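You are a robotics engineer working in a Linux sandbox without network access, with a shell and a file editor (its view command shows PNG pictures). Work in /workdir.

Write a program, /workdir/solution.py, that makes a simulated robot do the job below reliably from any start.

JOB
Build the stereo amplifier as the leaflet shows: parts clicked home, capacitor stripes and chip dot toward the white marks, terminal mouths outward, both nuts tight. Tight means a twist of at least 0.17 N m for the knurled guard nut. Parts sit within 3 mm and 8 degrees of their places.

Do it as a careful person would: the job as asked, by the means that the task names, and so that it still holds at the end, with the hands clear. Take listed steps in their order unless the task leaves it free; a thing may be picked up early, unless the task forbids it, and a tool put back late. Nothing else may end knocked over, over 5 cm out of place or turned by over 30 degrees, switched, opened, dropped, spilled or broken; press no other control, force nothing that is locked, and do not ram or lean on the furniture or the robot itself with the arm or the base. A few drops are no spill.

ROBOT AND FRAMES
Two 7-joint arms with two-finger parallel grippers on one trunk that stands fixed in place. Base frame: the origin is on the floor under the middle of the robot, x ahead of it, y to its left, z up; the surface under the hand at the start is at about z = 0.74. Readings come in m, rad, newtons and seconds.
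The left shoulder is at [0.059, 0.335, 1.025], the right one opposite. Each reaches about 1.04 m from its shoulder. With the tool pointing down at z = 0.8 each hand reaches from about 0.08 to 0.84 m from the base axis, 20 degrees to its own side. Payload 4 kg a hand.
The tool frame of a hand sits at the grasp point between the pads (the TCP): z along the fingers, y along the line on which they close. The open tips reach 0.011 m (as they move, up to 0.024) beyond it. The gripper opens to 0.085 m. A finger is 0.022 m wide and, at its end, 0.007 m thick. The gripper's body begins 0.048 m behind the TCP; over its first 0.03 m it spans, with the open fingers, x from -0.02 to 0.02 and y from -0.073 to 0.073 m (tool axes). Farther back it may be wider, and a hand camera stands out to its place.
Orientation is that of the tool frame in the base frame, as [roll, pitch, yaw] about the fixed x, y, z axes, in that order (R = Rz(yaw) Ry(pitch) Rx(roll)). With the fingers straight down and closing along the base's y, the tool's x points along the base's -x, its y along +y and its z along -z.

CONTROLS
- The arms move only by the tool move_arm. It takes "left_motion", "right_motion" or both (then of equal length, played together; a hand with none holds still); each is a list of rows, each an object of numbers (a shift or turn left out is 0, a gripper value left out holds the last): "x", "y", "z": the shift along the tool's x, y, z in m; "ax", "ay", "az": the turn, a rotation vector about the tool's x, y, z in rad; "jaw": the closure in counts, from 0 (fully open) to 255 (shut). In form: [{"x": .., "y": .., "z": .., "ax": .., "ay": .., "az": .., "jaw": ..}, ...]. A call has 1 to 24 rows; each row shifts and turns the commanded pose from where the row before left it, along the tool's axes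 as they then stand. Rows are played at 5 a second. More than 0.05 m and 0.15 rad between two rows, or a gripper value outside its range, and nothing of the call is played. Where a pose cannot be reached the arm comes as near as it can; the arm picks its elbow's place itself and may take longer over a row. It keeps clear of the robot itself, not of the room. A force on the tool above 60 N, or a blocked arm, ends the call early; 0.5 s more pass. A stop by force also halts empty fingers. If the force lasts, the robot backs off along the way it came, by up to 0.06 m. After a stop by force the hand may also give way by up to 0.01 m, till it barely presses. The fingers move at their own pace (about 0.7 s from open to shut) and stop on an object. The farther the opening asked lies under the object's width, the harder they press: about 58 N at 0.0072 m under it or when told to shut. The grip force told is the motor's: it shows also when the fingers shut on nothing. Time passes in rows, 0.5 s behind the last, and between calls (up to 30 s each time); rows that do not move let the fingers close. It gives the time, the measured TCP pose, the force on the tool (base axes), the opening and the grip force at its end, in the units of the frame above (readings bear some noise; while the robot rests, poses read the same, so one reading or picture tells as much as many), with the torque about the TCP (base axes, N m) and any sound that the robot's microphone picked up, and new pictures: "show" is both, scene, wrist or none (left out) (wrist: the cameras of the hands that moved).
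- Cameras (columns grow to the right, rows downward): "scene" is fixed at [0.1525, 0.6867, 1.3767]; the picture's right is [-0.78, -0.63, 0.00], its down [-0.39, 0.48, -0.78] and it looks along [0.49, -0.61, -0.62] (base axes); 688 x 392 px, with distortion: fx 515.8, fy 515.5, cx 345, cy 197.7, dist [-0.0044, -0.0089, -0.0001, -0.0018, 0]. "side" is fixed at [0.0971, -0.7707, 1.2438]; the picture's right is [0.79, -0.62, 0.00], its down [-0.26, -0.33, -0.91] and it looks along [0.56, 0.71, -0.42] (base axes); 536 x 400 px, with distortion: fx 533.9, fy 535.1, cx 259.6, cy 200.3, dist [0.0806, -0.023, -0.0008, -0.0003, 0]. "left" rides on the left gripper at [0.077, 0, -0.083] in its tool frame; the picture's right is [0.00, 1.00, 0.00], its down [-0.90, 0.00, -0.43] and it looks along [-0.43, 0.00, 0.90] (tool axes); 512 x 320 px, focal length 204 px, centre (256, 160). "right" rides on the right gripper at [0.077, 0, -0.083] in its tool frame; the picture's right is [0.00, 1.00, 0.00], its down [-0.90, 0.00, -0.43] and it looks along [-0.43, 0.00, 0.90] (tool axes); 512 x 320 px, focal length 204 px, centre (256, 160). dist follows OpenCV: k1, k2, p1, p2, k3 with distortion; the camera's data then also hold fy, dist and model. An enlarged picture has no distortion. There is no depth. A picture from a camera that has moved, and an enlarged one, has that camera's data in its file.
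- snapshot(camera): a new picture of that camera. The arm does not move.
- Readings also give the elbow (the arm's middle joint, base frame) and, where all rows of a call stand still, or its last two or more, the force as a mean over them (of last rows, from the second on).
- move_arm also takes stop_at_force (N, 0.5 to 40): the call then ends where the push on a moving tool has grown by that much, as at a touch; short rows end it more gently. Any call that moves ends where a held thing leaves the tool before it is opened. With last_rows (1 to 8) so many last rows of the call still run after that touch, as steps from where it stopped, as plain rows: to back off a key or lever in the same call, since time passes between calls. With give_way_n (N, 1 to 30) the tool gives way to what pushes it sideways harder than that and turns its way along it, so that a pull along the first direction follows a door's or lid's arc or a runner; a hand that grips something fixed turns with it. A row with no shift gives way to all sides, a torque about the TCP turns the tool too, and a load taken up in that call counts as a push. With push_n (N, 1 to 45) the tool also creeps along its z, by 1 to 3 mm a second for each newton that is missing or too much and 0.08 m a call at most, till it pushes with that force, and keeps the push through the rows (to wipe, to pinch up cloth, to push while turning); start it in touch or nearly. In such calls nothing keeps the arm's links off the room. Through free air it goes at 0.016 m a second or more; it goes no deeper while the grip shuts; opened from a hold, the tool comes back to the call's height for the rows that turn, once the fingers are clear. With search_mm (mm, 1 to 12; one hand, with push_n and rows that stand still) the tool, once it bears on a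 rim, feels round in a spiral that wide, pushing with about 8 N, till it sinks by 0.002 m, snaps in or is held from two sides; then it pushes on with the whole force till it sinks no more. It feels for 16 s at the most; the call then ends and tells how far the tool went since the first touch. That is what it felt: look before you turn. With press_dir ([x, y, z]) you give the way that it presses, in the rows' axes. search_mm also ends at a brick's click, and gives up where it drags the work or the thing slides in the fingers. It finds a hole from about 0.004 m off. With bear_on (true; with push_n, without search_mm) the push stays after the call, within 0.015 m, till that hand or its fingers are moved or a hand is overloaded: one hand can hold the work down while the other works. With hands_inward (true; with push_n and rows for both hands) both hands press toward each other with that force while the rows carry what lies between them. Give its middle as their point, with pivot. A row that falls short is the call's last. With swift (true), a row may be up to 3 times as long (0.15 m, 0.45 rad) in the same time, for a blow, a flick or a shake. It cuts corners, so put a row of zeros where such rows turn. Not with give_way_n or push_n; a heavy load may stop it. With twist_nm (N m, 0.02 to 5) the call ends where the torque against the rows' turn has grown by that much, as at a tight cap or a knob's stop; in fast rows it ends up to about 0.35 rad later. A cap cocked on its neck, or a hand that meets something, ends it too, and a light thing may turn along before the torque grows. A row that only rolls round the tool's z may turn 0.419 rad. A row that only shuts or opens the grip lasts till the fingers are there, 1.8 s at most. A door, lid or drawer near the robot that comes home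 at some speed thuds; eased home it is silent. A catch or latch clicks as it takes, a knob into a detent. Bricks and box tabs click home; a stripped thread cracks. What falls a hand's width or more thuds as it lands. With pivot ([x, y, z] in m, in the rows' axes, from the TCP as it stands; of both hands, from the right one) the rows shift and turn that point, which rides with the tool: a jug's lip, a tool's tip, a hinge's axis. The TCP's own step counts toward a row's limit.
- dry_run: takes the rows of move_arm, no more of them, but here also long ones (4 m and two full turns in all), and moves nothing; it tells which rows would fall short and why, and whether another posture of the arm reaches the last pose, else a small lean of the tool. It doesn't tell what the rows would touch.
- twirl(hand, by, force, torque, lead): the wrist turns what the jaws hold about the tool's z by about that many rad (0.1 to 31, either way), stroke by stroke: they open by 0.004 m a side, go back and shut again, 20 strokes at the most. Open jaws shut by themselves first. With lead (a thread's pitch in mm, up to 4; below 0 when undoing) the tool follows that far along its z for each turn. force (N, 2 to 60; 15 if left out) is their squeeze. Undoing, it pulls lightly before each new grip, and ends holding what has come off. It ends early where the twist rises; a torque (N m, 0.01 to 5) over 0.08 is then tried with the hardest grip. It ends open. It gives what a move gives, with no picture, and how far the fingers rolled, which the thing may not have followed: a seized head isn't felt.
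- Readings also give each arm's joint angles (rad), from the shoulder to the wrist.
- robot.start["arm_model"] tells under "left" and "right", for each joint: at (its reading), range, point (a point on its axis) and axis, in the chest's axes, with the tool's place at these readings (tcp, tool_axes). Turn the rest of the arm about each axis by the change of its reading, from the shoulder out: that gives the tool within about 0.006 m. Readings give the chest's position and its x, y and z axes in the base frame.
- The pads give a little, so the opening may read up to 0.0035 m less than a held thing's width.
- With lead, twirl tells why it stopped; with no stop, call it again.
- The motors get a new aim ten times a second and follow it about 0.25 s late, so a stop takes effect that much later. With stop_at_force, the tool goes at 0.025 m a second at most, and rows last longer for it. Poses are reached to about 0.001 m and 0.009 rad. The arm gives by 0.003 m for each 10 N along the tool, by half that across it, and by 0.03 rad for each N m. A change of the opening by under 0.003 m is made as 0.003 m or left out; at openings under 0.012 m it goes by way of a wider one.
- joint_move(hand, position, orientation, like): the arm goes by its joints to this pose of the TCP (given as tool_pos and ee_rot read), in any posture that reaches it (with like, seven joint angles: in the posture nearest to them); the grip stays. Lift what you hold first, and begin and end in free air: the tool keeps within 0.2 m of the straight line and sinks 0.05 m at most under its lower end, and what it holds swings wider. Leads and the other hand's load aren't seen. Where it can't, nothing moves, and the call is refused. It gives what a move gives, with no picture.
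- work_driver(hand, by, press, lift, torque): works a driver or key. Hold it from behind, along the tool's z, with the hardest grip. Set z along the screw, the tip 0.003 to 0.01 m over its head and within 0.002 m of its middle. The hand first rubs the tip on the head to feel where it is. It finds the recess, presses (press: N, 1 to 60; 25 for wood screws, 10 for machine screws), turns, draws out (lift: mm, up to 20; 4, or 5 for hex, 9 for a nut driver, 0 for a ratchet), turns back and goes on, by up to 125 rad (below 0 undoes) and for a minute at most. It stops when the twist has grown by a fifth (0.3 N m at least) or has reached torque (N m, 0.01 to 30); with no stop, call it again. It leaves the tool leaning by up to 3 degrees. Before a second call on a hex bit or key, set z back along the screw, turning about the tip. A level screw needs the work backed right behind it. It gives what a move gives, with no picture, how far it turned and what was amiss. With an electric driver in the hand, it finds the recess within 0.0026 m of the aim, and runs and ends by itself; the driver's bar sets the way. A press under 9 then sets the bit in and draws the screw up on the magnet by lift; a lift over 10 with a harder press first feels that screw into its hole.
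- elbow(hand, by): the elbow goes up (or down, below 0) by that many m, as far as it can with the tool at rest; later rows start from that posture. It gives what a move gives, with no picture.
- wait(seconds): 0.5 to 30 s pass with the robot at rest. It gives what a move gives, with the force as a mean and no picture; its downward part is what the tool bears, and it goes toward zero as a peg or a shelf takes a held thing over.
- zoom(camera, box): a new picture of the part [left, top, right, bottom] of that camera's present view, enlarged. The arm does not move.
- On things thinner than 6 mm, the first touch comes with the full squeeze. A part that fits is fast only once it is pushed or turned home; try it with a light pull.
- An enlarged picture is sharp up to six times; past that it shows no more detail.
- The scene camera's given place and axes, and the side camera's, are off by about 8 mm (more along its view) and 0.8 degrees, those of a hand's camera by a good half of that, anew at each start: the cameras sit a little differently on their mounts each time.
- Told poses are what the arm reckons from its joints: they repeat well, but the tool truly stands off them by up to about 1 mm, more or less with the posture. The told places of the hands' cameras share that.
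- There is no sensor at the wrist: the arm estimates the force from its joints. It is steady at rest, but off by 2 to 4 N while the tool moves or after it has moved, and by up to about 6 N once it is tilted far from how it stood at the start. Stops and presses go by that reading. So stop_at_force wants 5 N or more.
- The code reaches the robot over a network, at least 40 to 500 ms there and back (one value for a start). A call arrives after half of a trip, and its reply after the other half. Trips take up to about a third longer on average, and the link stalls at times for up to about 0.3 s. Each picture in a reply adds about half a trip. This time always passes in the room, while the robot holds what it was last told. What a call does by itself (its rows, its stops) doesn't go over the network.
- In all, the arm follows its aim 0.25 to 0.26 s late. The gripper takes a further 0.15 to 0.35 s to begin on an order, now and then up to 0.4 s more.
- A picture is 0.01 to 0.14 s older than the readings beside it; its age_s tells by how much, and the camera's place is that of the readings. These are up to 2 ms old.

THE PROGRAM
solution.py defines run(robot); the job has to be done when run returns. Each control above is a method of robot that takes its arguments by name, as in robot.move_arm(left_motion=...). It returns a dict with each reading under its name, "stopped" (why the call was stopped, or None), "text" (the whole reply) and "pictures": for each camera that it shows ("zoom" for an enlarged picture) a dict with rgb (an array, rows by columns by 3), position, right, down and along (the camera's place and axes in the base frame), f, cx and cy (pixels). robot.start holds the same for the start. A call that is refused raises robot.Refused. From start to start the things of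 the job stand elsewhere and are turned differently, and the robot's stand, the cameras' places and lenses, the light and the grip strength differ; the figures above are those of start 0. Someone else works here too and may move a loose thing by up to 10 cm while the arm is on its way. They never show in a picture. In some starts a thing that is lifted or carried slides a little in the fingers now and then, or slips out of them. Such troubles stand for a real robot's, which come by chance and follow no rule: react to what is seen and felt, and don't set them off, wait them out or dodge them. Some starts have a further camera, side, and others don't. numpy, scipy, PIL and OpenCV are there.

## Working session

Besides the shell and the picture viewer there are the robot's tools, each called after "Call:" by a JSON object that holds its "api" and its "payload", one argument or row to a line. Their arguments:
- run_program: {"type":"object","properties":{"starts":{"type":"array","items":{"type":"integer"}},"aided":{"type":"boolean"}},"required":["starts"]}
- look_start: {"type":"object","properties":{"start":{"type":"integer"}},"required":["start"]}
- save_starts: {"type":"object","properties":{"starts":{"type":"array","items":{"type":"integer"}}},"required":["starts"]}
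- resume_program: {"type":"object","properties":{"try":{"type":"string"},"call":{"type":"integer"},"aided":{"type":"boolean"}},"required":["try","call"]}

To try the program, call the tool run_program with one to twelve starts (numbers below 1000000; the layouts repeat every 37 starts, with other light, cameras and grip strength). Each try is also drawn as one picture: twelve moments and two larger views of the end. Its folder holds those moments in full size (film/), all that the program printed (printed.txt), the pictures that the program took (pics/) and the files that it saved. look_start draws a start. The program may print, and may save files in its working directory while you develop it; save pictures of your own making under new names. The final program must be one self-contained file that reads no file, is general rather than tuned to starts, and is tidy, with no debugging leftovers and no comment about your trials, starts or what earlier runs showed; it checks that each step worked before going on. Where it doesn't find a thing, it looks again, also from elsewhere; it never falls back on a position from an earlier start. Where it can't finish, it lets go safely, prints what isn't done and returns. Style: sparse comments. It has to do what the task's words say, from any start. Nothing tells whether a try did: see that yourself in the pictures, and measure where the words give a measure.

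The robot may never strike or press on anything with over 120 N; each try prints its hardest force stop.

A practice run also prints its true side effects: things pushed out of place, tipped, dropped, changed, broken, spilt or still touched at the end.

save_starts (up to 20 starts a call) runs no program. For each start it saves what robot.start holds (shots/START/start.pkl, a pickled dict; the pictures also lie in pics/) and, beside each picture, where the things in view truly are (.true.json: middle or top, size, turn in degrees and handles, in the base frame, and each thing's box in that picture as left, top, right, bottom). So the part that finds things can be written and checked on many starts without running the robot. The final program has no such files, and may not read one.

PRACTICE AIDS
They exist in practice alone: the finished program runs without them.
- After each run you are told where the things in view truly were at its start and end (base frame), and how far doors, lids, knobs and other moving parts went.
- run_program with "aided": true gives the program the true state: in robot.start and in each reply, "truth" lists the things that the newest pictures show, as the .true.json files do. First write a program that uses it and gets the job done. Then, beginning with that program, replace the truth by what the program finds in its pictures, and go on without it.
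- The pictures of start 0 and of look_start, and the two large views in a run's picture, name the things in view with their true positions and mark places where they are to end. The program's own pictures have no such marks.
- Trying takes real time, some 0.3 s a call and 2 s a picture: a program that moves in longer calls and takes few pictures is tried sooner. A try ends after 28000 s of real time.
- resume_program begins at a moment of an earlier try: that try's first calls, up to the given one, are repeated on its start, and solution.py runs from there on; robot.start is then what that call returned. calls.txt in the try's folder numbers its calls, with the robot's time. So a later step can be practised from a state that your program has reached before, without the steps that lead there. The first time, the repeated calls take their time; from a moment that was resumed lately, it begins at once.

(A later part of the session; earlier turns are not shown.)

```bash
cd /workdir; cat src/g_recognise.py src/h_workshop.py
```

```text
# ---------------------------------------------------------------- telling the parts and their poses

SIGHTS = directions(300)


@functools.lru_cache(None)
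def sketch(shape, sight):
    """A few of the edge points seen from one of the SIGHTS, about the middle, each with a point next to it."""
    index, _ = shape.visible_edges(shape.middle + 0.2 * SIGHTS[sight])
    index = index[np.linspace(0, len(index) - 1, 64).astype(int)]
    return np.stack([shape.edge[index], shape.edge[index] + shape.tangent[index] * MM]) - shape.middle


def tints(colours):
    colours = np.log(colours + 6.0)
    return colours[:, ::2] - colours[:, 1:2]


class Scan:
    """A view's edges by direction at a pixel a millimetre, to slide shapes over."""
    REACH, RIM = 27, 40
    GROUND = np.array([(x, y) for x in range(-20, 21) for y in range(-20, 21) if x * x + y * y < 450]) * MM

    def __init__(self, view, spot):
        self.view, self.spot = view, np.r_[spot[:2], MAT + 0.005]
        self.origin, self.scale = view.project(self.spot), view.scale(self.spot) * MM
        strength, direction = view.ridges
        steps = np.arange(-self.REACH - self.RIM, self.REACH + self.RIM + 1) * self.scale
        pixels = self.origin + np.stack(np.meshgrid(steps, steps), -1)
        maps = []
        for k in range(8):
            along = strength * np.maximum(np.cos(2 * direction - k * np.pi / 4), 0) ** 2
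            along = cv2.GaussianBlur(cv2.dilate(along, disc(0.9 * self.scale)), (0, 0), 0.5 * self.scale)
            along = sample(np.pad(along[1:-1, 1:-1], 1), pixels)
            maps.append(np.rint(170 * (along - 0.45 * cv2.blur(along, (9, 9))) + 80).astype(np.uint8))
        self.windows = np.lib.stride_tricks.sliding_window_view(np.array(maps), (2 * self.REACH + 1,) * 2, (1, 2))
        middles = np.array([np.insert(spot[:2] + self.GROUND, 2, TABLE + layer * MM, 1) for layer in range(46)])
        cells = np.rint((view.project(middles) - self.origin) / self.scale).clip(-self.REACH, self.REACH) + self.REACH
        self.cells = (cells @ [1, 2 * self.REACH + 1]).astype(int)
        self.tints = tints(sample(cv2.blur(view.rgb, (5, 5)), view.project(middles[[3, 11, 19]])).reshape(-1, 3))

    def likeness(self, shape, R, layers):
        """How well the shape, so turned, matches with its middle over the GROUND, so many mm above the table."""
        sight = int((SIGHTS @ (R.T @ (self.view.pose[:3, 3] - self.spot))).argmax())
        here, beside = (self.view.project(self.spot + sketch(shape, sight) @ R.T) - self.origin) / self.scale
        way = np.rint(np.arctan2(*(beside - here).T[::-1]) * 8 / np.pi + 4).astype(int) % 8
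        x, y = (np.rint(here).clip(-self.RIM, self.RIM).astype(int) + self.RIM).T
        return (self.windows[way, y, x].sum(0, dtype=np.uint16).ravel()[self.cells[layers]] / len(x) - 80) / 170


def sweep(scans, kind, turns, count):
    """The likeliest few poses of a kind that lies on the table or the mat."""
    found = []
    for R in turns:
        layer = int(round(-((kind.shape.hull - kind.shape.middle) @ R[2]).min() / MM))
        layers = layer + np.array([-1, 1, 4, 7, 9])
        likeness = sum(scan.likeness(kind.shape, R, layers) for scan in scans) / len(scans)
        k, cell = np.unravel_index(likeness.argmax(), likeness.shape)
        middle = np.r_[scans[0].spot[:2] + Scan.GROUND[cell], TABLE + layers[k] * MM]
        found.append((likeness[k, cell], frame(R, middle - R @ kind.shape.middle)))
    poses = []
    for likeness, pose in sorted(found, key=lambda f: -f[0])[:40 * count]:
        if len(poses) < count and not any(kind.alike(pose, other, 3 * MM, 25 * DEG) for _, other in poses):
            poses.append((likeness, pose))
    return poses


def merit(kind, seen, screens):
    """How much speaks for a fit: edges where the part has them, none where it is plain, and its tint."""
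    shape = kind.shape
    points, normals, paints = shape.skin
    total, colours = 0.0, []
    for edges, pose in seen.matches:
        view = edges.view
        eye, scale = apply(inverse(pose), view.pose[:3, 3]), view.scale(pose[:3, 3]) * MM
        shown = (unit(eye - points) * normals).sum(1) > 0.2
        shown[shown] = ~shape.hides(points[shown], eye) & view.shows(apply(pose, points[shown]), screens=screens)
        if shown.any() and len(edges.points):
            rims, pixels = view.project(apply(pose, edges.points)), view.project(apply(pose, points[shown]))
            support, printed = edges.support(pose), shape.printed[edges.index]
            contrast = sample(cv2.dilate(view.bold, disc(0.3 * scale)), rims[None])[0]
            total += np.where(printed, 2 * (support * np.sqrt(contrast) - 0.45), support - 0.45).sum()
            apart = np.linalg.norm(pixels[:, None] - rims, axis=2).min(1) > 1.1 * scale
            near, around = (sample(cv2.dilate(view.bold, disc(r * scale)), pixels[None])[0] for r in (0.4, 0.9))
            own = sample(view.rgb, pixels[None])[0]
            pale = np.clip(own.mean(1) / (np.median(own.mean(1)) + 3) - 1.3, 0, 1)
            evidence = {"plain": 0.08 - near, "rough": around - 0.4, "pale": pale - 0.4, "dark": 0.05 - 0.5 * pale}
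            total += 2 * apart @ np.select([paints[shown] == paint for paint in evidence], list(evidence.values()))
            colours += list(own)
    stain = np.linalg.norm(np.median(tints(np.array(colours)), 0) - kind.tint) if colours else 1
    return total - 600 * max(stain - 0.2, 0) * len(seen.matches)


Guess = namedtuple("Guess", "kind pose support merit")


def rated(views, kind, pose, reaches=(2.5, 1.5, 0.8, 0.5), prior=None, screens=()):
    seen = fit(views, kind.shape, pose, reaches, prior, screens, slack=0.3 * MM)
    return Guess(kind, seen.pose, seen.support, merit(kind, seen, screens) / len(views))


def convincing(guess):
    return guess.support > 0.66 and guess.merit > 24


def recognise(views, spot, kinds, tilted=False, screens=()):
    """Guesses at the part near the spot, the best first."""
    scans, starts = [Scan(view, spot) for view in views], []
    for kind in kinds:
        if max((np.linalg.norm(scan.tints - kind.tint, axis=1) < 0.27).sum() for scan in scans) > 60:
            turns = kind.tilts if tilted else kind.rests
            starts += [(likeness, kind, pose) for likeness, pose in sweep(scans, kind, turns, 12)]
    starts.sort(key=lambda start: -start[0])
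    guesses = []
    for likeness, kind, pose in starts:
        own = [guess.support for guess in guesses if guess.kind is kind]
        if len(own) < 1 + 2 * (likeness > starts[0][0] - 0.08) or max(own) > max(0.6, *(g.support - 0.1 for g in guesses)):
            guesses.append(rated(views, kind, pose, screens=screens))
    return sorted(guesses, key=lambda guess: -guess.merit)


def lead(guesses):
    """By how much the best guess beats those that differ from it."""
    best = guesses[0]
    rivals = [g.merit for g in guesses if g.kind is not best.kind or not g.kind.alike(g.pose, best.pose, 4 * MM, 20 * DEG)]
    return best.merit - max(rivals + [0])


def held_loosely(pose, axes, shift, tilt):
    """A prior for fit() whose shifts and tilts are told along other axes, about the part's origin."""
    Q = np.kron(np.eye(2), axes.T @ pose[:3, :3])
    return pose, Q.T @ stiffness(np.array(shift) * MM, np.array(tilt) * DEG) @ Q


# ---------------------------------------------------------------- looking about

LEANS = [np.eye(3)] + [turn(heading(a * DEG) * lean * DEG) for lean in (14, 28, 42) for a in range(0, 360, 45)]
ATTITUDES = np.array([lean @ spin(yaw * DEG) @ DOWN for lean in LEANS for yaw in range(0, 360, 15)])


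class Workshop:
    """Both arms and what they know of the bench, in the board's frame."""

    def __init__(self, robot):
        self.robot = robot
        self.arms = [Arm(robot, hand) for hand in HANDS]
        self.active = None
        self.leaflet = frame(p=[0.2, 0.046, TABLE])
        self.bench = bare_bench(self.leaflet)
        self.things = []
        self.clutter = np.zeros(Relief.SIZE, np.uint8)
        self.surveyed = False
        self.overviews = []

    def relief(self, without=(), wary=True):
        relief = Relief(np.maximum(self.bench.heights, 0.09) if wary and not self.surveyed else self.bench.heights)
        for thing in self.things:
            if thing not in without:
                thing.add_to(relief)
        return relief

    def park(self, arm):
        spot = arm.shoulder + [0.27, arm.side * 0.22, -0.02]
        arm.travel(frame(spin(arm.side * 1.2) @ DOWN, spot), self.relief())

    def take_turn(self, arm):
        """One arm works at a time; the other waits aside."""
        if self.active is not arm:
            self.park(self.arms[arm is self.arms[0]])
            self.active = arm

    def look(self, point, distance, width, dislike, arms=None, sights=(0, 17, 34)):
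        """A picture of the point. dislike rates directions from the point to the camera."""
        relief, options = self.relief(), []
        screens = self.relief([t for t in self.things if not t.kind or np.linalg.norm(t.spot - point) < 0.025], wary=False)
        for sight, arm in itertools.product(sights, arms or self.arms):
            back = ATTITUDES @ heading(0, np.pi - sight * DEG)
            poses = frame(ATTITUDES, point + back * distance - ATTITUDES @ CAMERA[:3, 3])
            strain = arm.strain(poses)
            hidden = ~screens.lets_see(point, point + back * distance)
            cost = (dislike(back) + 6 * np.maximum(strain - 0.25, 0) + 1.5 * np.arccos(-ATTITUDES[:, 2, 2].clip(-1, 1))
                    + 0.25 * np.abs(arm.posture(poses)[2] - arm.joints[6]) + 1.5 * (arm is not self.active) + 12 * hidden)
            options += [(cost[k], arm, poses[k]) for k in np.flatnonzero(strain < 0.9)]
        failures = 0
        for _, arm, pose in sorted(options, key=lambda option: option[0]):
            if relief.passes(pose, WIDE):
                self.take_turn(arm)
                try:
                    arm.travel(pose, relief, opening=WIDE)
                except OutOfReach:
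                    failures += 1
                    if failures < 6:
                        continue
                    raise
                arm.rest()
                return arm.photo(point, width)
        raise OutOfReach("no place to look from")

    def find_board(self):
        """Sets both arms' frames roughly on the board."""
        level = 0.74 - TABLE
        for attempt in range(4):
            views = [arm.photo() for arm in self.arms]
            patches = [blue_patch(view, level) for view in views]
            found = [pose for pose, sides in patches if np.abs(sides / MM - BOARD_SIZE).max() < 30]
            if found:
                for arm in self.arms:
                    arm.agree(frame(p=-np.mean(found, 0)[:3, 3]))
                return views
            for arm in self.arms:
                spot = [0.42 + 0.05 * attempt, arm.side * (0.16 + 0.06 * attempt), 1.05]
                arm.follow(line(arm.aim, frame(DOWN, spot)))
        raise Trouble("the board isn't to be seen")

    def calibrate(self, arm):
        """Finds how the camera sits on the hand, and sets the arm's frame on the board."""
        self.take_turn(arm)
        arm.grip(0.04)
        arm.rest()
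        finger_view = arm.photo(apply(arm.tool, [0, 0, 0.003]), 0.095)
        fingers = fit_fingers(finger_view, arm.camera)
        arm.mount = inverse(finger_view.told) @ finger_view.tool @ inverse(fingers.pose) @ finger_view.pose
        sightings = []
        for yaw, x, y in ((0, 0, 35), (0, 0, -35), (90, 0, 0), (180, 0, 0), (45, 0, 0), (135, 0, 0), (20, -20, 0)):
            around = heading(np.pi + arm.side * yaw * DEG, 17 * DEG)
            spot = np.array([x, y, 0]) * MM
            view = self.look(spot, 0.27, 0.42 if 40 < yaw < 140 else 0.36, lambda back: -150 * back @ around, [arm], (17,))
            guess = sightings[-1][1].pose if sightings else blue_patch(view, 0)[0]
            seen = None if guess is None else fit_board(view, guess)
            log('cal', arm.hand, yaw, seen and seen.support); keep(view, f'cal_{arm.hand}_{len(sightings)}')
            if seen and seen.support > 0.6:
                sightings.append((view, seen))
            if len(sightings) == 4:
                arm.mount, board, misses = solve_mount(sightings, finger_view, fingers, arm.mount)
                log('mount', fingers.support, gap(HERE, arm.mount) / np.repeat([MM, DEG], 3), 'board', gap(HERE, board) / np.repeat([MM, DEG], 3), misses.round(1))
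                keep(finger_view, f'fin_{arm.hand}')
                return arm.agree(inverse(board))
        raise Trouble(f"the {arm.hand} camera couldn't be set on the board")

    def get_bearings(self):
        views = self.find_board()
        for arm, view in zip(self.arms, views):
            self.calibrate(arm)
            view.told = arm.agreed @ view.told
            arm.placed(view)
        seen = fit_leaflet(views)
        log('leaflet', seen.support, gap(HERE, seen.pose) / np.repeat([MM, DEG], 3)); pickle.dump((seen.pose, [a.agreed for a in self.arms]), open('frames.pkl', 'wb'))
        if seen.support > 0.5:
            self.leaflet = seen.pose
            self.bench = bare_bench(self.leaflet)

    def known(self):
        parts = [(t.kind.shape, t.pose) for t in self.things if t.kind]
        shadows = [(shape, shifted(pose, EZ * -0.017)) for shape, pose in parts if shape.radius > 0.1]
        return [(FIXTURES, HERE), (BOARD, HERE), (LEAFLET, self.leaflet), *parts, *shadows]

    def survey(self, slant=EZ):
        """Looks over the bench from above and notes all that lies about."""
        x, y = np.meshgrid(np.arange(-0.3, 0.35, 0.01), np.arange(-0.52, 0.6, 0.01), indexing="ij")
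        cells = np.stack([x, y, 0 * x + MAT + 0.006], -1)
        unseen = np.abs((x - 0.01) / 0.33) ** 2.5 + np.abs((y - 0.03) / 0.53) ** 2.5 < 1
        unseen &= self.relief(wary=False).height(cells, 8) < MAT + MM
        for side in (y < 0, y >= 0)[::1 if self.active is self.arms[1] else -1]:
            while True:
                gain = cv2.GaussianBlur((unseen & side).astype(np.float32), (0, 0), 6, borderType=cv2.BORDER_CONSTANT)
                nearby = np.linalg.norm(cells - self.active.tool[:3, 3], axis=2)
                i, j = np.unravel_index((gain * (unseen & side) / (0.6 + nearby)).argmax(), gain.shape)
                if gain[i, j] < 0.02 or not unseen[i, j]:
                    break
                unseen[max(i - 2, 0):i + 3, max(j - 2, 0):j + 3] = False
                try:
                    view = self.look(cells[i, j], 0.3, 0.44, lambda back: -25 * back @ slant, sights=(14,))
                except OutOfReach:
                    continue
                log('sv', cells[i, j], float(gain[i, j]), keep(view, 'sv'))
                self.note_patches(view)
                self.overviews.append(view)
                unseen[unseen] = ~view.shows(cells[unseen], 14, self.known())
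        self.surveyed = True

    def note_patches(self, view):
        for patch in odd_patches(view, self.known()):
            points = view.onto_level(patch.pixels, MAT + 0.004)
            spot = points.mean(0)
            if patch.width > 65 and patch.tint > 0.3 or patch.cut and abs(spot[1] - 0.04) > 0.485 and patch.length > 60:
                self.note_clutter(points)
            elif patch.length < 120:
                outline = cv2.convexHull(points[:, :2].astype(np.float32))[:, 0]
                thing = Thing(spot, outline, patch.cut + 2 * (patch.width < 19) + angle(view.pose[:3, 3] - spot, EZ))
                twins = [t for t in self.things if not t.kind and np.linalg.norm((t.spot - spot)[:2]) < 0.02]
                if all(thing.doubt < twin.doubt for twin in twins):
                    self.things = [t for t in self.things if t not in twins] + [thing]

    def look_closely(self, point, earlier, width=0.115):
        """A slanting close view, from another side than the earlier ones."""
        sides = [unit((view.pose[:3, 3] - point)[:2]) for view in earlier]

        def dislike(back):
            alike = sum(3 * np.maximum(unit(back[:, :2]) @ side + 0.4, 0) ** 2 for side in sides)
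            return ((np.arccos(back[:, 2]) - 36 * DEG) / (11 * DEG)) ** 2 + alike

        return self.look(point, 0.2, width, dislike)

    def note_clutter(self, points):
        """Large things such as cloths are taken for steep heaps."""
        cells = self.bench.cells(points)
        self.clutter[cells[:, 0], cells[:, 1]] = 1
        self.clutter = cv2.morphologyEx(self.clutter, cv2.MORPH_CLOSE, np.ones((9, 9)))
        depth = cv2.distanceTransform(self.clutter, cv2.DIST_L2, 3) * MM
        heap = np.where(depth > 0, TABLE + np.minimum(0.03 + 2 * depth, 0.115), TABLE)
        self.bench = Relief(np.maximum(self.bench.heights, heap).astype(np.float32))

    def missing(self):
        return [kind for kind in KIT if sum(thing.kind is kind for thing in self.things) < len(kind.places)]

    def screens(self, near, without=None):
        return [(t.kind.shape, t.pose) for t in self.things if t.kind and t is not without and np.linalg.norm(t.spot - near) < 0.13]

    def guesses(self, views, spot, tilted):
        found = recognise(views, spot, [kind for kind in self.missing() if kind is not PLATE], tilted, self.screens(spot))
        spots = np.array([thing.spot for thing in self.things if thing.kind] + [EZ])
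        return [g for g in found if np.linalg.norm(spots - apply(g.pose, g.kind.shape.middle), axis=1).min() > 0.01]

    def examine(self, thing):
        """Looks at a thing from several sides; it stays on the list only if it is a missing part."""
        views, spot = [], thing.spot
        try:
            while len(views) < 4:
                views.append(self.look_closely(spot, views))
                guesses = self.guesses(views, spot, False)
                if len(views) > 1 and not (guesses and convincing(guesses[0])):
                    guesses = sorted(guesses + self.guesses(views, spot, True), key=lambda guess: -guess.merit)
                best = guesses[0] if guesses else Guess(None, None, 0, 0)
                log('exam', spot * 1e3, keep(views[-1], 'close'), best.kind and best.kind.name, best.support, best.merit, guesses and lead(guesses))
                if len(views) > 1 and convincing(best) and lead(guesses) > (15, 10, 4)[len(views) - 2]:
                    return thing.see(best.kind, best.pose)
                if len(views) > 1 and best.merit < (0, 15, 15)[len(views) - 2]:
                    break
                if convincing(best):
                    spot = apply(best.pose, best.kind.shape.middle)
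        except OutOfReach:
            pass
        self.things.remove(thing)

    def examine_all(self):
        """Examines things, the likeliest and nearest first, till no part is missing."""
        done = []
        for second_thought in (False, True):
            while self.missing():
                spots = np.array([thing.spot for thing in self.things if thing.kind] + [EZ])
                todo = [thing for thing in self.things if not thing.kind]
                if not todo:
                    break
                thing = min(todo, key=lambda t: max(t.doubt, 0.9) + 1.5 * np.linalg.norm(t.spot - self.active.tool[:3, 3])
                            + 4 * (np.linalg.norm((spots - t.spot)[:, :2], axis=1).min() < 0.03))
                if any(np.linalg.norm(thing.spot - spot) < 0.008 for spot in done):
                    self.things.remove(thing)
                else:
                    done.append(thing.spot)
                    self.examine(thing)
            if self.missing() and not second_thought:
                for view in self.overviews:
                    self.note_patches(view)
        self.things, self.overviews = [thing for thing in self.things if thing.kind], []

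    def find_plate(self):
        """The guard plate comes on rails behind the board."""
        spot = np.array([0.135, 0.046, -0.005])
        for zenith in (10, 20, 0):
            view = self.look(spot, 0.27, 0.4, lambda back: -25 * back @ heading(np.pi, zenith * DEG))
            starts = [frame(p=spot + np.array([x, y, -2.5]) * MM) for x in (0, -6, 6) for y in (0, -8, 8)]
            best = max((rated([view], PLATE, T, (6, 4, 2, 1, 0.7), (T, stiffness([0.01, 0.01, 0.0003], [0.001, 0.003, 0.1])))
                        for T in starts), key=lambda guess: guess.support)
            log('plate', best.support, best.merit, gap(HERE, best.pose) * 1e3, keep(view, 'plate'))
            if best.support > 0.6:
                return self.things.append(Thing(spot).see(PLATE, best.pose))
        raise Trouble("the guard plate isn't on its rails")
```

```bash
cd /workdir; cat src/i_grasps.py src/j_assembly.py dev/t_exp.py dev/t_log.py dev/evalplan.py dev/mock.py dev/build.py
```

```text
# ---------------------------------------------------------------- how to hold a part

SLACK = 7 * MM
Grasps = namedtuple("Grasps", "turns widths spots costs")
Move = namedtuple("Move", "cost arm grasp hold width start end")


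@functools.lru_cache(None)
def grasps_of(kind):
    """Ways to hold a kind: the tool's turns in the part's frame, and for each some places of the TCP with their costs."""
    rows = []
    for side, tilt in itertools.product(kind.sides, np.arange(0, 360, 10) * DEG):
        size, closing = np.r_[side.section, side.top - side.bottom], np.eye(3)[side.axis]
        middle = EZ * (side.top + side.bottom) / 2
        patch = np.stack(np.meshgrid(*(np.linspace(-s, s, int(s / 0.4) + 1) for s in size * (1 - closing) / 2)), -1).reshape(-1, 3)
        ahead = turn(closing * tilt) @ (EX if side.axis == 2 else -EZ)
        across = np.cross(closing, ahead)
        x, z = patch @ across, patch @ ahead
        steps = np.arange(-8, 9) * max(1.5, np.ptp(x) / 16) if kind.folds or abs(ahead[2]) < 0.999 else np.zeros(17)
        offset, depth = (a.ravel() for a in np.meshgrid(steps, z.min() + np.arange(3, 24) * (1 if np.ptp(z) > 14 else 0.7)))
        inset = np.minimum(FINGER / MM - np.abs(x - offset[:, None]), depth[:, None] - z)
        touch = np.clip(inset, 0, 1)
        touch /= touch.sum(1, keepdims=True) + 1e-9
        spread = np.sqrt(np.maximum(touch @ (x * x + z * z) - (touch @ x) ** 2 - (touch @ z) ** 2, 1e-3))
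        tips = middle + offset[:, None] * across + depth[:, None] * ahead
        costs = (7 / spread + 5 / inset.max(1).clip(0.01, 8) + 0.04 * np.abs(touch @ x - offset) + 0.03 * np.abs(touch @ x)
                 + 0.05 * np.maximum(depth - z.min() - 14, 0))
        lowest = tips[:, 2] - FINGER / MM * abs(across[2]) - 38 * max(ahead[2], 0)
        costs[(costs > 11) | (lowest < side.floor) | (depth - (kind.shape.hull / MM - middle).dot(ahead).min() > 36)] = np.inf
        width = size[side.axis] * MM
        for sense in (1, -1):
            rows.append((np.c_[sense * across, sense * closing, ahead], width, tips * MM - ahead * tip_depth(width), costs))
    return Grasps(*(np.array(column) for column in zip(*rows)))


class Stand:
    """What it costs each arm to use each grasp on a part that stands in one of some poses."""

    def __init__(self, arms, kind, poses, relief, lean=65 * DEG, lean_cost=1.0):
        grasps = self.grasps = grasps_of(kind)
        self.arms, self.poses = arms, poses
        self.costs = np.full((len(arms), *grasps.costs.shape), np.inf, np.float32)
        self.choice = np.zeros(self.costs.shape, np.uint8)
        for k, pose in enumerate(poses):
            tools = pose @ frame(grasps.turns, grasps.spots.mean(1))
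            leans, skews = np.arccos(-tools[:, 2, 2].clip(-1, 1)), np.abs(tools[:, 2, 1])
            strains = np.array([np.maximum(arm.strain(tools), arm.strain(shifted(tools, EZ * 0.05))) for arm in arms])
            efforts = 5 * np.maximum(strains - 0.3, 0) ** 2 + 0.3 * strains + lean_cost * leans ** 2 + 2 * skews
            efforts[(strains > 0.92) | (leans > lean + 0.01) | (skews > 0.6)] = np.inf
            for g in np.flatnonzero(np.isfinite(efforts).any(0)):
                worth = np.isfinite(grasps.costs[g]) & (efforts[:, g, None] < self.costs[:, g]).any(0)
                worth[worth] = relief.admits(tools[g, :3, :3], apply(pose, grasps.spots[g, worth]), grasps.widths[g] + SLACK)
                better = worth & (efforts[:, g, None] < self.costs[:, g])
                self.costs[:, g] = np.where(better, efforts[:, g, None], self.costs[:, g])
                self.choice[:, g][better] = k
        self.usable = np.isfinite(self.costs).any((0, 2))

    def move_to(self, other):
        """The best way to take the part from here to there."""
        shared = np.flatnonzero(self.usable & other.usable)
        if not len(shared):
            return Move(np.inf, *[None] * 6)
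        costs = self.costs[:, shared] + other.costs[:, shared] + self.grasps.costs[shared]
        a, g, m = np.unravel_index(costs.argmin(), costs.shape)
        cost, g = costs[a, g, m], shared[g]
        return Move(cost, self.arms[a], (a, g), frame(self.grasps.turns[g], self.grasps.spots[g, m]), self.grasps.widths[g],
                    self.poses[self.choice[a, g, m]], other.poses[other.choice[a, g, m]])


def views_of(kind, pose):
    """The poses that tell the same of a part; a round one is first spun till its x is level."""
    if not kind.folds:
        pose = pose @ frame(spin(np.arctan2(-pose[2, 0], pose[2, 1])))
        return pose @ kind.twins[::2 if abs(pose[2, 2]) > 0.8 else 12]
    return pose @ kind.twins


def resting(kind, R, spot):
    return frame(R, spot - [*(R @ kind.shape.middle)[:2], (kind.shape.hull @ R[2]).min()])


def free_spots(arms, relief, near):
    """Level places with room round them to put a part down on, the best first."""
    x, y = np.meshgrid(np.arange(-0.26, 0.13, 0.01), np.arange(-0.42, 0.45, 0.01), indexing="ij")
    spots = np.stack([x, y, 0 * x], -1).reshape(-1, 3)
    spots[:, 2] = relief.height(spots)
    ring = heading(np.arange(16) * np.pi / 8, np.full(16, np.pi / 2)).T
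    level = (np.abs(relief.height(spots[:, None] + 0.035 * ring) - spots[:, 2:]).max(1) < MM) & (spots[:, 2] < MAT + MM)
    spots = spots[level & (relief.height(spots, 30) < spots[:, 2] + MM)]
    crowding = sum(np.mean(relief.height(spots[:, None] + r * ring, 14) > spots[:, 2:] + 0.01, 1) for r in (0.05, 0.075, 0.1))
    spans = np.array([np.abs(np.linalg.norm((spots - arm.shoulder)[:, :2], axis=1) - 0.53) for arm in arms])
    costs = 1.5 * crowding + 8 * spans.min(0) + 5 * spans.max(0) + np.linalg.norm(spots - near, axis=1)
    while np.isfinite(costs).any():
        spot = spots[costs.argmin()]
        costs[np.linalg.norm(spots - spot, axis=1) < 0.09] = np.inf
        yield spot


def plan(arms, kind, pose, place, relief, failed=()):
    """The next move toward the place, and whether it ends there or on the bench, for a new grasp."""
    detour = 3.5
    here = Stand(arms, kind, views_of(kind, pose), relief)
    there = Stand(arms, kind, views_of(kind, place), relief, kind.lean, 3.0)
    for grasp in failed:
        here.costs[grasp] += 3
    direct = here.move_to(there)
    best, total = direct, direct.cost
    rests = kind.turns(kind.ups, 30 * DEG)
    for k, spot in enumerate(free_spots(arms, relief, pose[:3, 3]) if rests else ()):
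        if total < 2 * grasps_of(kind).costs.min() + detour + 2 + 6 * k or k > 5:
            break
        stages = [Stand(arms, kind, views_of(kind, resting(kind, R, spot)), relief) for R in rests]
        onward = np.array([stage.move_to(there).cost for stage in stages])
        moves = [here.move_to(stage) for stage in stages]
        for stage, move, rest in zip(stages, moves, onward):
            if np.isfinite(move.cost) and not np.isfinite(rest):
                rest = detour + min([stage.move_to(stages[j]).cost + onward[j] for j in np.argsort(onward)[:12]])
            if move.cost + detour + rest < total:
                best, total = move, move.cost + detour + rest
    if not np.isfinite(total):
        raise Trouble(f"no way to take the {kind.name} to its place")
    return best, best is direct


# ---------------------------------------------------------------- taking parts and putting them in

class Gone(Trouble):
    """A part isn't where it was."""


def lifted(T, height):
    return shifted(T, EZ * height)


class Assembly(Workshop):

    def window(self, kind):
        return min(0.075 + 2.2 * kind.shape.radius, 0.4)

    def sight(self, arm, thing, pose):
        """The part's pose as the hand above it sees it."""
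        kind = thing.kind
        arm.rest()
        view = arm.photo(thing.spot, self.window(kind))
        prior = held_loosely(pose, np.eye(3), (3, 3, 0.25), (0.3, 0.3, 4))
        seen = rated([view], kind, pose, (3, 2, 1, 0.6, 0.5), prior, self.screens(thing.spot, thing))
        log('sight', keep(view, 'sight'), seen.support, seen.merit, (seen.pose[:3, 3] - pose[:3, 3]) * 1e3, gap(pose, seen.pose)[3:] / DEG)
        if not convincing(seen):
            raise Gone(f"the {kind.name} isn't where it was")
        return kind.twin_near(seen.pose, pose)

    def pick(self, thing, move):
        """Takes the part; gives its pose in the tool's frame."""
        arm, kind = move.arm, thing.kind
        self.take_turn(arm)
        pose = lifted(move.start, thing.error)
        arm.travel(lifted(pose @ move.hold, 0.05), self.relief(), opening=move.width + SLACK)
        pose = self.sight(arm, thing, pose)
        grasp = pose @ move.hold
        arm.follow(line(arm.aim, lifted(grasp, 0.035)))
        reply = arm.play(line(arm.aim, grasp), stop_at_force=9)
        log('down', reply['stopped'], gap(grasp, arm.tool) * 1e3, arm.force, arm.opening * 1e3)
        if reply["stopped"] and np.linalg.norm(arm.tool[:3, 3] - grasp[:3, 3]) > 2 * MM:
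            arm.follow(line(arm.aim, lifted(arm.aim, 0.05)))
            raise Trouble(f"the fingers met something beside the {kind.name}")
        arm.settle(grasp, 0.5 * MM)
        held, middle = inverse(move.hold), kind.shape.middle
        held = shifted(held, (apply(inverse(arm.tool) @ pose, middle) - apply(held, middle)) * [1, 0, 1])
        arm.grip(move.width - 9 * MM)
        log('grip', arm.opening * 1e3, move.width * 1e3, arm.force, gap(grasp, arm.tool) * 1e3, arm.reply[arm.hand + '_grasp_force'])
        arm.follow(line(arm.aim, lifted(arm.aim, 0.012)) + line(lifted(arm.aim, 0.012), lifted(arm.aim, 0.045)))
        log('lift', arm.opening * 1e3, arm.force, arm.reply[arm.hand + '_grasp_force'])
        return held

    def carry(self, arm, thing, held, goal):
        shape = thing.kind.shape
        arm.travel(goal, self.relief([thing]), apply(held, np.vstack([shape.hull[::3], shape.edge[::8]])))

    def in_hand(self, arm, view, kind, held):
        """How the part sits between the pads."""
        pose = view.tool @ held
        seen = rated([view], kind, pose, (2.5, 1.5, 0.8, 0.5), held_loosely(pose, view.tool[:3, :3], (0.5, 0.3, 0.5), (0.3, 2, 0.3)))
        new = inverse(view.tool) @ kind.twin_near(seen.pose, pose)
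        log('hand', seen.support, seen.merit, (apply(new, kind.shape.middle) - apply(held, kind.shape.middle)) * 1e3, held[:3, :3] @ gap(held, new)[3:] / DEG)
        return new

    def put_down(self, thing, move, held):
        arm, kind = move.arm, thing.kind
        self.carry(arm, thing, held, lifted(move.end @ inverse(held), 0.03))
        arm.rest()
        view = arm.photo(apply(arm.tool @ held, kind.shape.middle), self.window(kind)); keep(view, 'stage')
        held = self.in_hand(arm, view, kind, held)
        goal = move.end @ inverse(held)
        arm.follow(line(arm.aim, lifted(goal, 0.008)))
        reply = arm.play(line(arm.aim, lifted(goal, -1.2 * MM), pace=0.1), stop_at_force=6)
        log('put', reply['stopped'], (arm.tool[:3, 3] - goal[:3, 3]) * 1e3, arm.force)
        pose = arm.tool @ held
        arm.grip(move.width + SLACK)
        arm.follow(line(arm.aim, lifted(arm.aim, 0.05)))
        thing.see(kind, pose)

    def line_up(self, thing, move, held):
        """Brings the part over its place; gives the hold, the board's pose as seen, and the height of the rim."""
        arm, kind = move.arm, thing.kind
        rim = self.relief([thing]).height(apply(move.end, np.vstack([kind.shape.skin[0], kind.shape.hull])), 1).max() - move.end[2, 3]
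        self.carry(arm, thing, held, lifted(move.end @ inverse(held), rim + 0.007))
        arm.rest()
        middle = apply(arm.tool @ held, kind.shape.middle)
        view = arm.photo((middle + move.end[:3, 3]) / 2, self.window(kind) + 0.04 + rim); n = keep(view, 'hover')
        held = self.in_hand(arm, view, kind, held)
        screens = self.screens(move.end[:3, 3], thing) + [(kind.shape, view.tool @ held)]
        board = fit([view], BOARD, HERE, (2, 1.2, 0.8, 0.5), (HERE, stiffness(MM, 0.1 * DEG)), screens)
        log('board', n, board.support, len(board.matches[0][0].points), ((board.pose @ move.end)[:3, 3] - move.end[:3, 3]) * 1e3, gap(HERE, board.pose)[3:] / DEG, 'rim', rim * 1e3)
        return held, board.pose, rim

import traceback, re
def extra(reply):
    return ' | '.join(l for l in reply['text'].split('\n') if not re.match(r'\s*(left_|right_|time_s|chest)', l))[:400]

def checkpoint(w, name):
    robot = w.robot
    d = dict(things=[{**t.__dict__, 'kind': t.kind.name} for t in w.things if t.kind], leaflet=w.leaflet, heights=w.bench.heights, active=w.active.hand,
             arms=[{k: v for k, v in a.__dict__.items() if k not in ('robot', 'reply')} for a in w.arms])
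    pickle.dump(d, open(name + '.ck', 'wb')); log('CHECKPOINT', name, 'time', w.active.reply['time_s'])

def restore(robot, path):
    d = pickle.load(open(path, 'rb')); w = Assembly.__new__(Assembly); w.robot = robot; w.arms = []
    for s in d['arms']:
        a = Arm.__new__(Arm); a.__dict__.update(s); a.robot = robot; w.arms.append(a)
    w.active = w.arms[HANDS.index(d['active'])]; w.leaflet = d['leaflet']; w.bench = Relief(d['heights']); w.surveyed = True; w.overviews = []
    w.clutter = np.zeros(Relief.SIZE, np.uint8); w.things = []
    for s in d['things']:
        t = Thing(None); t.__dict__.update(s); t.kind = [k for k in KIT if k.name == s['kind']][0]; w.things.append(t)
    for a in w.arms: a.rest()
    return w

def insert(w, thing, move, held):
    arm, kind = move.arm, thing.kind
    held, board, rim = w.line_up(thing, move, held)
    goal = board @ move.end @ inverse(held)
    def state(tag, r): log(tag, (inverse(board) @ arm.tool @ held)[:3, 3] * 1e3, 'F', arm.force, 'w', arm.opening * 1e3, r['stopped'], extra(r))
    arm.settle(lifted(goal, rim + 2 * MM)); state('above', arm.reply)
    state('touch', arm.play(line(arm.aim, lifted(goal, -6 * MM), pace=0.1), stop_at_force=6))
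    down = [float(x) for x in arm.tool[:3, :3].T @ -EZ]
    if kind is NUT:
        state('push', arm.play([arm.aim] * 4, push_n=5, press_dir=down))
        for k in range(3):
            r = arm.note(w.robot.twirl(hand=arm.hand, by=25, force=25, torque=0.25, lead=0.8)); arm.aim = arm.tool; state('twirl', r)
            if r['stopped'] or 'rose' in r['text']: break
    elif kind not in (SLEEVE, PLATE):
        for f in (12, 22, 32, 45):
            r = arm.play([arm.aim] * 6, push_n=f, press_dir=down); state(f'push{f}', r)
            if 'click' in r['text']: break
        arm.aim = arm.tool
    arm.play([arm.aim] * 2); arm.grip(move.width + SLACK); state('open', arm.reply)
    arm.follow(line(arm.aim, lifted(arm.aim, 0.05)))
    thing.see(kind, move.end); thing.error = 0; thing.place = move.end
    arm.rest(); view = arm.photo(thing.spot, w.window(kind) + 0.04)
    seen = max((rated([view], kind, lifted(board @ move.end, z * MM), screens=w.screens(thing.spot, thing), prior=held_loosely(lifted(board @ move.end, z * MM), np.eye(3), (.3, .3, 3), (1, 1, 1))) for z in (-3, 0, 3, 6)), key=lambda g: g.merit)
    b = fit([view], BOARD, HERE, (2, 1.2, 0.8, 0.5), (HERE, stiffness(MM, 0.1 * DEG)), w.screens(thing.spot))
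    log('seated', keep(view, 'seated'), seen.support, seen.merit, (inverse(b.pose) @ seen.pose)[:3, 3] * 1e3, gap(move.end, seen.pose)[3:] / DEG)

def build(w, kinds):
    for kind in kinds:
        for place in kind.places:
            c = [t for t in w.things if t.kind is kind and t.place is None]
            if not c: continue
            thing = c[0]
            try:
                for n in range(4):
                    move, last = plan(w.arms, kind, thing.true_pose, place, w.relief([thing]), thing.failed)
                    sg = lambda T: round(float(np.sign(T[2, 0]) * angle(T[:3, 2], -EZ) / DEG))
                    log('== PLAN', kind.name, move.arm.hand, sg(move.start @ move.hold), sg(move.end @ move.hold), float(move.cost), last, move.end[:3, 3] * 1e3)
                    held = w.pick(thing, move)
                    if last: insert(w, thing, move, held); break
                    w.put_down(thing, move, held)
                    if not last: w.things.remove(thing); t = Thing(thing.spot, thing.spot[:2] + circle(.02)); w.things.append(t); thing = w.examine(t)
                    if thing is None: break
            except Trouble as e:
                log('TROUBLE', kind.name, e); a = w.active; a.grip(a.opening + .008); a.play(line(a.aim, lifted(a.aim, .05)))
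            checkpoint(w, kind.name[:4] + str([p is place for p in kind.places].index(True)))

def run(robot):
    try:
        w = Assembly(robot)
        w.get_bearings(); w.find_plate(); w.survey(); w.examine_all()
        log('missing', [k.name for k in w.missing()]); checkpoint(w, 'found')
        build(w, KIT)
        for a in w.arms: w.park(a)
    except Exception:
        log(traceback.format_exc())


import pickle, time, collections
np.set_printoptions(precision=2, suppress=True, linewidth=220)
_n = collections.Counter(); _t0 = time.time()
def log(*a):
    with open('log.txt', 'a') as f: print(f'[{time.time()-_t0:.0f}]', *(f'{x:.3f}' if isinstance(x, float) else x for x in a), file=f)
def keep(v, n):
    _n[n] += 1; n = f'{n}_{_n[n]:03d}'
    d = {k: x for k, x in v.__dict__.items() if k in ('rgb','f','centre','size','told','pose','hand','opening','tool')}
    pickle.dump(d, open(n + '.pkl', 'wb')); return n
from evalrec import *
from common import start
KN={k.name:k for k in KIT}
def scene(s):
    class Rb: pass
    rb=Rb(); rb.start=start(s); w=Workshop(rb); leaf,ag=pickle.load(open(RUNS[s]+'/frames.pkl','rb'))
    for a,g in zip(w.arms,ag): a.agree(g)
    w.leaflet=leaf; w.bench=bare_bench(leaf); w.surveyed=True
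    for r in sorted([r for r in pickle.load(open('poses.pkl','rb')) if r[0]==s and r[4]>.64 and r[5]>24],key=lambda r:-r[5]):
        if all(np.linalg.norm(r[3][:3,3]-q.pose[:3,3])>.01 for q in w.things): w.things.append(Thing(None).see(KN[r[2]],r[3]))
    t=Thing(None).see(PLATE,frame(p=[.1354,.046,-.0075])); w.things.append(t)
    return w
def job(s):
    w=scene(s); out=[]; t0=time.process_time()
    for kind in KIT:
        for place in kind.places:
            c=[t for t in w.things if t.kind is kind and t.place is None]
            if not c: continue
            t=c[0]; txt=kind.name[:4]
            for n in range(4):
                try: m,last=plan(w.arms,kind,t.true_pose,place,w.relief([t]))
                except Trouble: txt+=' FAIL'; last=True; break
                a,b=m.start@m.hold,m.end@m.hold
                sg=lambda T:np.sign(T[2,0])*angle(T[:3,2],-EZ)/DEG
                txt+=' %s%.0f>%.0f(%.1f)'%(m.arm.hand[0].upper(),sg(a),sg(b),m.cost)
                t.see(kind,m.end)
                if last: break
            t.place=place; t.pose=place; t.error=0; out.append(txt)
    return f'{s} [{time.process_time()-t0:.0f}s] '+' | '.join(out)
if __name__=='__main__':
    for r in Pool(2).map(job,[int(a) for a in sys.argv[1:]] or sorted(RUNS),1): print(r)
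"""Offline kinematic stand-in, only for catching logic errors."""
import sys, importlib.util, os
from common import *
from scipy.spatial.transform import Rotation as Ro
spec=importlib.util.spec_from_file_location('sol','/workdir/solution.py'); S=importlib.util.module_from_spec(spec); sys.modules['sol']=S; spec.loader.exec_module(S)
globals().update({k:v for k,v in vars(S).items() if not k.startswith('__') and k not in('start','truth','run')})
COL={'blue':(70,140,200),'lettered blue':(120,165,205),'red':(205,55,50),'black':(45,45,47),'grey':(120,122,122),'lettered grey':(100,102,102),'white':(225,220,205),'pale':(170,170,160),
 'green':(80,175,95),'silver':(160,160,160),'gold':(200,150,50),'orange':(215,105,40),'hole':(30,30,30),'mat':(135,170,140),'pcb':(20,70,160),'table':(160,155,145),'pad':(150,150,150)}
NAME={'sleeve':'sleeve','sink':'heat sink','plate':'guard plate','chip':'chip','relay':'relay','fuse':'fuse','capacitor':'capacitor','choke':'choke','block':'terminal','knob':'tone knob','nut':'nut'}
class Mock:
    class Refused(Exception): pass
    def __init__(self,s):
        self.rng=np.random.default_rng(s); st=start(s); self.st=st; self.calls=0; self.pics=0; self.t=0
        T=truth(s); c=[t for t in T if 'chassis' in t['name']][0]['centre']; self.B=frame(p=[c[0],c[1]-.046,.768])
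        self.parts=[]; self.leaf=frame(p=[.204,.046+self.rng.uniform(-.03,.03),TABLE+.002]); bench=bare_bench(self.leaf)
        for t in T:
            n=NAME.get(t['name'].split()[-1])
            if not n: continue
            if 'volume' in t['name']: n='volume knob'
            tilt=t['tilt']*DEG; R=turn(EY*tilt) if n=='fuse' else turn(-EX*tilt)
            if n=='capacitor': R=R@spin(self.rng.integers(2)*np.pi)
            R=spin((t['yaw']+90)*DEG)@R
            p=np.array(t['centre'])-self.B[:3,3]-R@SHAPES[n].middle
            if any(q[0]==n and np.linalg.norm(q[1][:3,3]-p)<.005 for q in self.parts): continue
            self.parts.append([n,frame(R,p)])
        for n,k in (('nut',2),('tone knob',2),('volume knob',1),('sleeve',2),('terminal',2),('choke',2),('capacitor',2),('relay',1),('chip',1),('fuse',1),('heat sink',1)):
            while sum(q[0]==n for q in self.parts)<k:
                p=np.array([self.rng.uniform(-.2,.25),self.rng.uniform(-.4,-.15),0]); z=bench.height(p,16)
                if z<-.019 and abs(z-bench.height(p+[.016,.016,0]))+abs(z-bench.height(p-[.016,.016,0]))<1e-4 and all(np.linalg.norm(q[1][:2,3]-p[:2])>.05 for q in self.parts):
                    p[2]=z; self.parts.append([n,frame(p=p)])
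        self.T={h:frame(Ro.from_euler('xyz',st[h+'_ee_rot']).as_matrix(),st[h+'_tool_pos']) for h in HANDS}
        self.w={h:.0853 for h in HANDS}; self.held={h:None for h in HANDS}
        self.start=dict(st); self.model={h:Arm(self,h) for h in HANDS}
        self.X={h:nudged(HERE,np.r_[self.rng.normal(0,2e-3,3),self.rng.normal(0,.004,3)]) for h in HANDS}
    def reply(self,stopped=None,text=''):
        r={'stopped':stopped,'text':text,'pictures':{},'time_s':self.t}; self.calls+=1
        for h in HANDS:
            a=self.model[h]; T=self.T[h]; d,b,roll=a.posture(T)
            _,f,up,out,sn=a.elbow_circle(T[:3,3]-a.WRIST*T[:3,2])
            r.update({h+'_tool_pos':T[:3,3].tolist(),h+'_ee_rot':Ro.from_matrix(T[:3,:3]).as_euler('xyz').tolist(),h+'_gripper_width':self.w[h],h+'_force':[0,0,0],h+'_ft_torque':[0,0,0],h+'_grasp_force':0,
              h+'_joint angles':[0,0,0,0,0,b,roll],h+'_elbow':a.shoulder+a.UPPER*(f+sn*(np.cos(.45)*up+np.sin(.45)*out))})
        return r
    def step(self,T,row): return nudged(T,np.array([row.get(k,0) for k in('x','y','z','ax','ay','az')],float))
    def ok(self,h,A,B):
        a=self.model[h]; d,b,r=a.posture(B); return .33<d<.733 and b<2.08 and abs(r)<3.05 and (abs(r-a.posture(A)[2])<2.5)
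    def dry_run(self,**kw):
        for h in HANDS:
            T=self.T[h]
            for row in kw.get(h+'_motion',[]):
                N=self.step(T,row)
                if not self.ok(h,T,N): return {'text':'would fall short'}
                T=N
        return {'text':'every row is in reach'}
    def move_arm(self,**kw):
        for h in HANDS:
            rows=kw.get(h+'_motion',[]); assert len(rows)<=24
            for row in rows:
                v=np.array([row.get(k,0) for k in('x','y','z','ax','ay','az')])
                assert np.linalg.norm(v[:3])<=.05 and np.linalg.norm(v[3:])<=.15,row
                N=self.step(self.T[h],row); self.t+=.2
                if not self.ok(h,self.T[h],N): return self.reply(None,'out of reach')
                stop=self.advance(h,N,kw)
                if stop: return self.reply(stop,stop)
                if 'jaw' in row: self.jaw(h,np.interp(row['jaw'],[0,100,170,200,230,255],[.0853,.0525,.0285,.0184,.0088,0]))
            if rows and 'push_n' in kw: return self.push(h,kw)
        self.t+=.5
        return self.reply()
    def advance(self,h,N,kw): self.T[h]=N
    def jaw(self,h,w): self.w[h]=w
    def wait(self,seconds): self.t+=seconds; return self.reply()
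    def elbow(self,hand,by): return self.reply()
    def snapshot(self,camera): return {'pictures':{camera:self.render(camera,[0,0,512,320])}}
    def zoom(self,camera,box): return {'pictures':{'zoom':self.render(camera,box)}}
    def render(self,h,box):
        self.pics+=1; a=self.model[h]; told=self.T[h]@a.camera; k=512/(box[2]-box[0]); C=inverse(told@self.X[h])
        f=a.f*k; c=(a.centre-box[:2])*k; im=np.full((640,1024,3),COL['table'],np.uint8)
        def poly(P,col):
            P=np.vstack([q for p,n in zip(P,np.roll(P,-1,0)) for q in ([p] if p[2]>.02 else [])+([p+(n-p)*(.02-p[2])/(n[2]-p[2])] if (p[2]>.02)!=(n[2]>.02) else [])] or [np.zeros((0,3))])
            if len(P)>2: cv2.fillConvexPoly(im,np.rint(np.clip((c+f*P[:,:2]/P[:,2:])*2-.5,-2e4,2e4)*16).astype(np.int32),tuple(map(float,col)),cv2.LINE_8,4)
        def faces(shape,T,ren={}):
            M=C@T; out=[]
            for P,n,paint in shape.faces:
                Q=apply(M,P)
                if (M[:3,:3]@n)@Q[0]<0: out.append([np.linalg.norm(Q.mean(0)),Q,np.array(COL[ren.get(paint,paint)])*(.62+.38*(T[:3,:3]@n)@unit(np.array([.3,.2,1]))),P,n,[]])
            for o,ax,lv,n,paint in shape.marks:
                for F in out:
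                    if F[4]@n>.99 and abs(F[3][0][ax]-lv)<1e-3: F[5].append((apply(M,np.insert(o,ax,lv,axis=1)),np.array(COL[paint])*F[2].sum()/np.sum(COL[ren.get(shape.faces[0][2],shape.faces[0][2])]).clip(1)))
            return out
        def paint(L):
            for F in L:
                poly(F[1],F[2])
                for Q,col in F[5]: poly(Q,col)
        paint(faces(MAT_SHAPE,self.B)); paint(faces(LEAFLET,self.B@self.leaf)); fx=faces(FIXTURES,self.B); bd=faces(BOARD,self.B,{'blue':'pcb'})
        big=lambda F:np.ptp(F[3],axis=0).max()>.14
        paint([F for F in fx if big(F)]); paint([F for F in bd if big(F)])
        L=[F for F in fx+bd if not big(F)]
        for part in self.parts: L+=faces(SHAPES[part[0]],self.pose_of(part))
        paint(sorted(L,key=lambda F:-F[0]))
        hs=hand_screen(self.w[h]); hs.faces=hs.faces[:12]; paint(sorted(faces(hs,self.T[h]),key=lambda F:-F[0]))
        for o,ax,lv,n,_ in pad_shape(self.w[h]).marks: poly(apply(C@self.T[h],np.insert(o,ax,lv,axis=1)),COL['pad'])
        im=cv2.GaussianBlur(cv2.resize(im,(512,320),interpolation=cv2.INTER_AREA),(0,0),.7)
        im=np.clip(im+self.rng.normal(0,1.5,im.shape),0,255).astype(np.uint8)
        return dict(rgb=im,position=told[:3,3],right=told[:3,0],down=told[:3,1],along=told[:3,2],f=f,cx=c[0],cy=c[1])
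    def pose_of(self,part):
        for h in HANDS:
            if self.held[h] and self.held[h][0] is part: return self.T[h]@self.held[h][1]
        return self.B@part[1]
if __name__=='__main__':
    import time
    os.makedirs('/tmp/mock',exist_ok=True); os.chdir('/tmp/mock')
    for s in map(int,sys.argv[1:]):
        os.system('rm -f /tmp/mock/*'); m=Mock(s); t=time.time(); S.run(m); print(s,'calls',m.calls,'pics',m.pics,'robot s',round(m.t),'cpu',round(time.time()-t))
import glob,sys
src=''.join(open(f).read() for f in sorted(glob.glob('/workdir/src/[a-y]_*.py')))
open('/workdir/dev/S.py','w').write(src)
if len(sys.argv)>1:
    open('/workdir/solution.py','w').write(src+''.join(open(f).read() for f in sys.argv[1:] if f!='final'))
```

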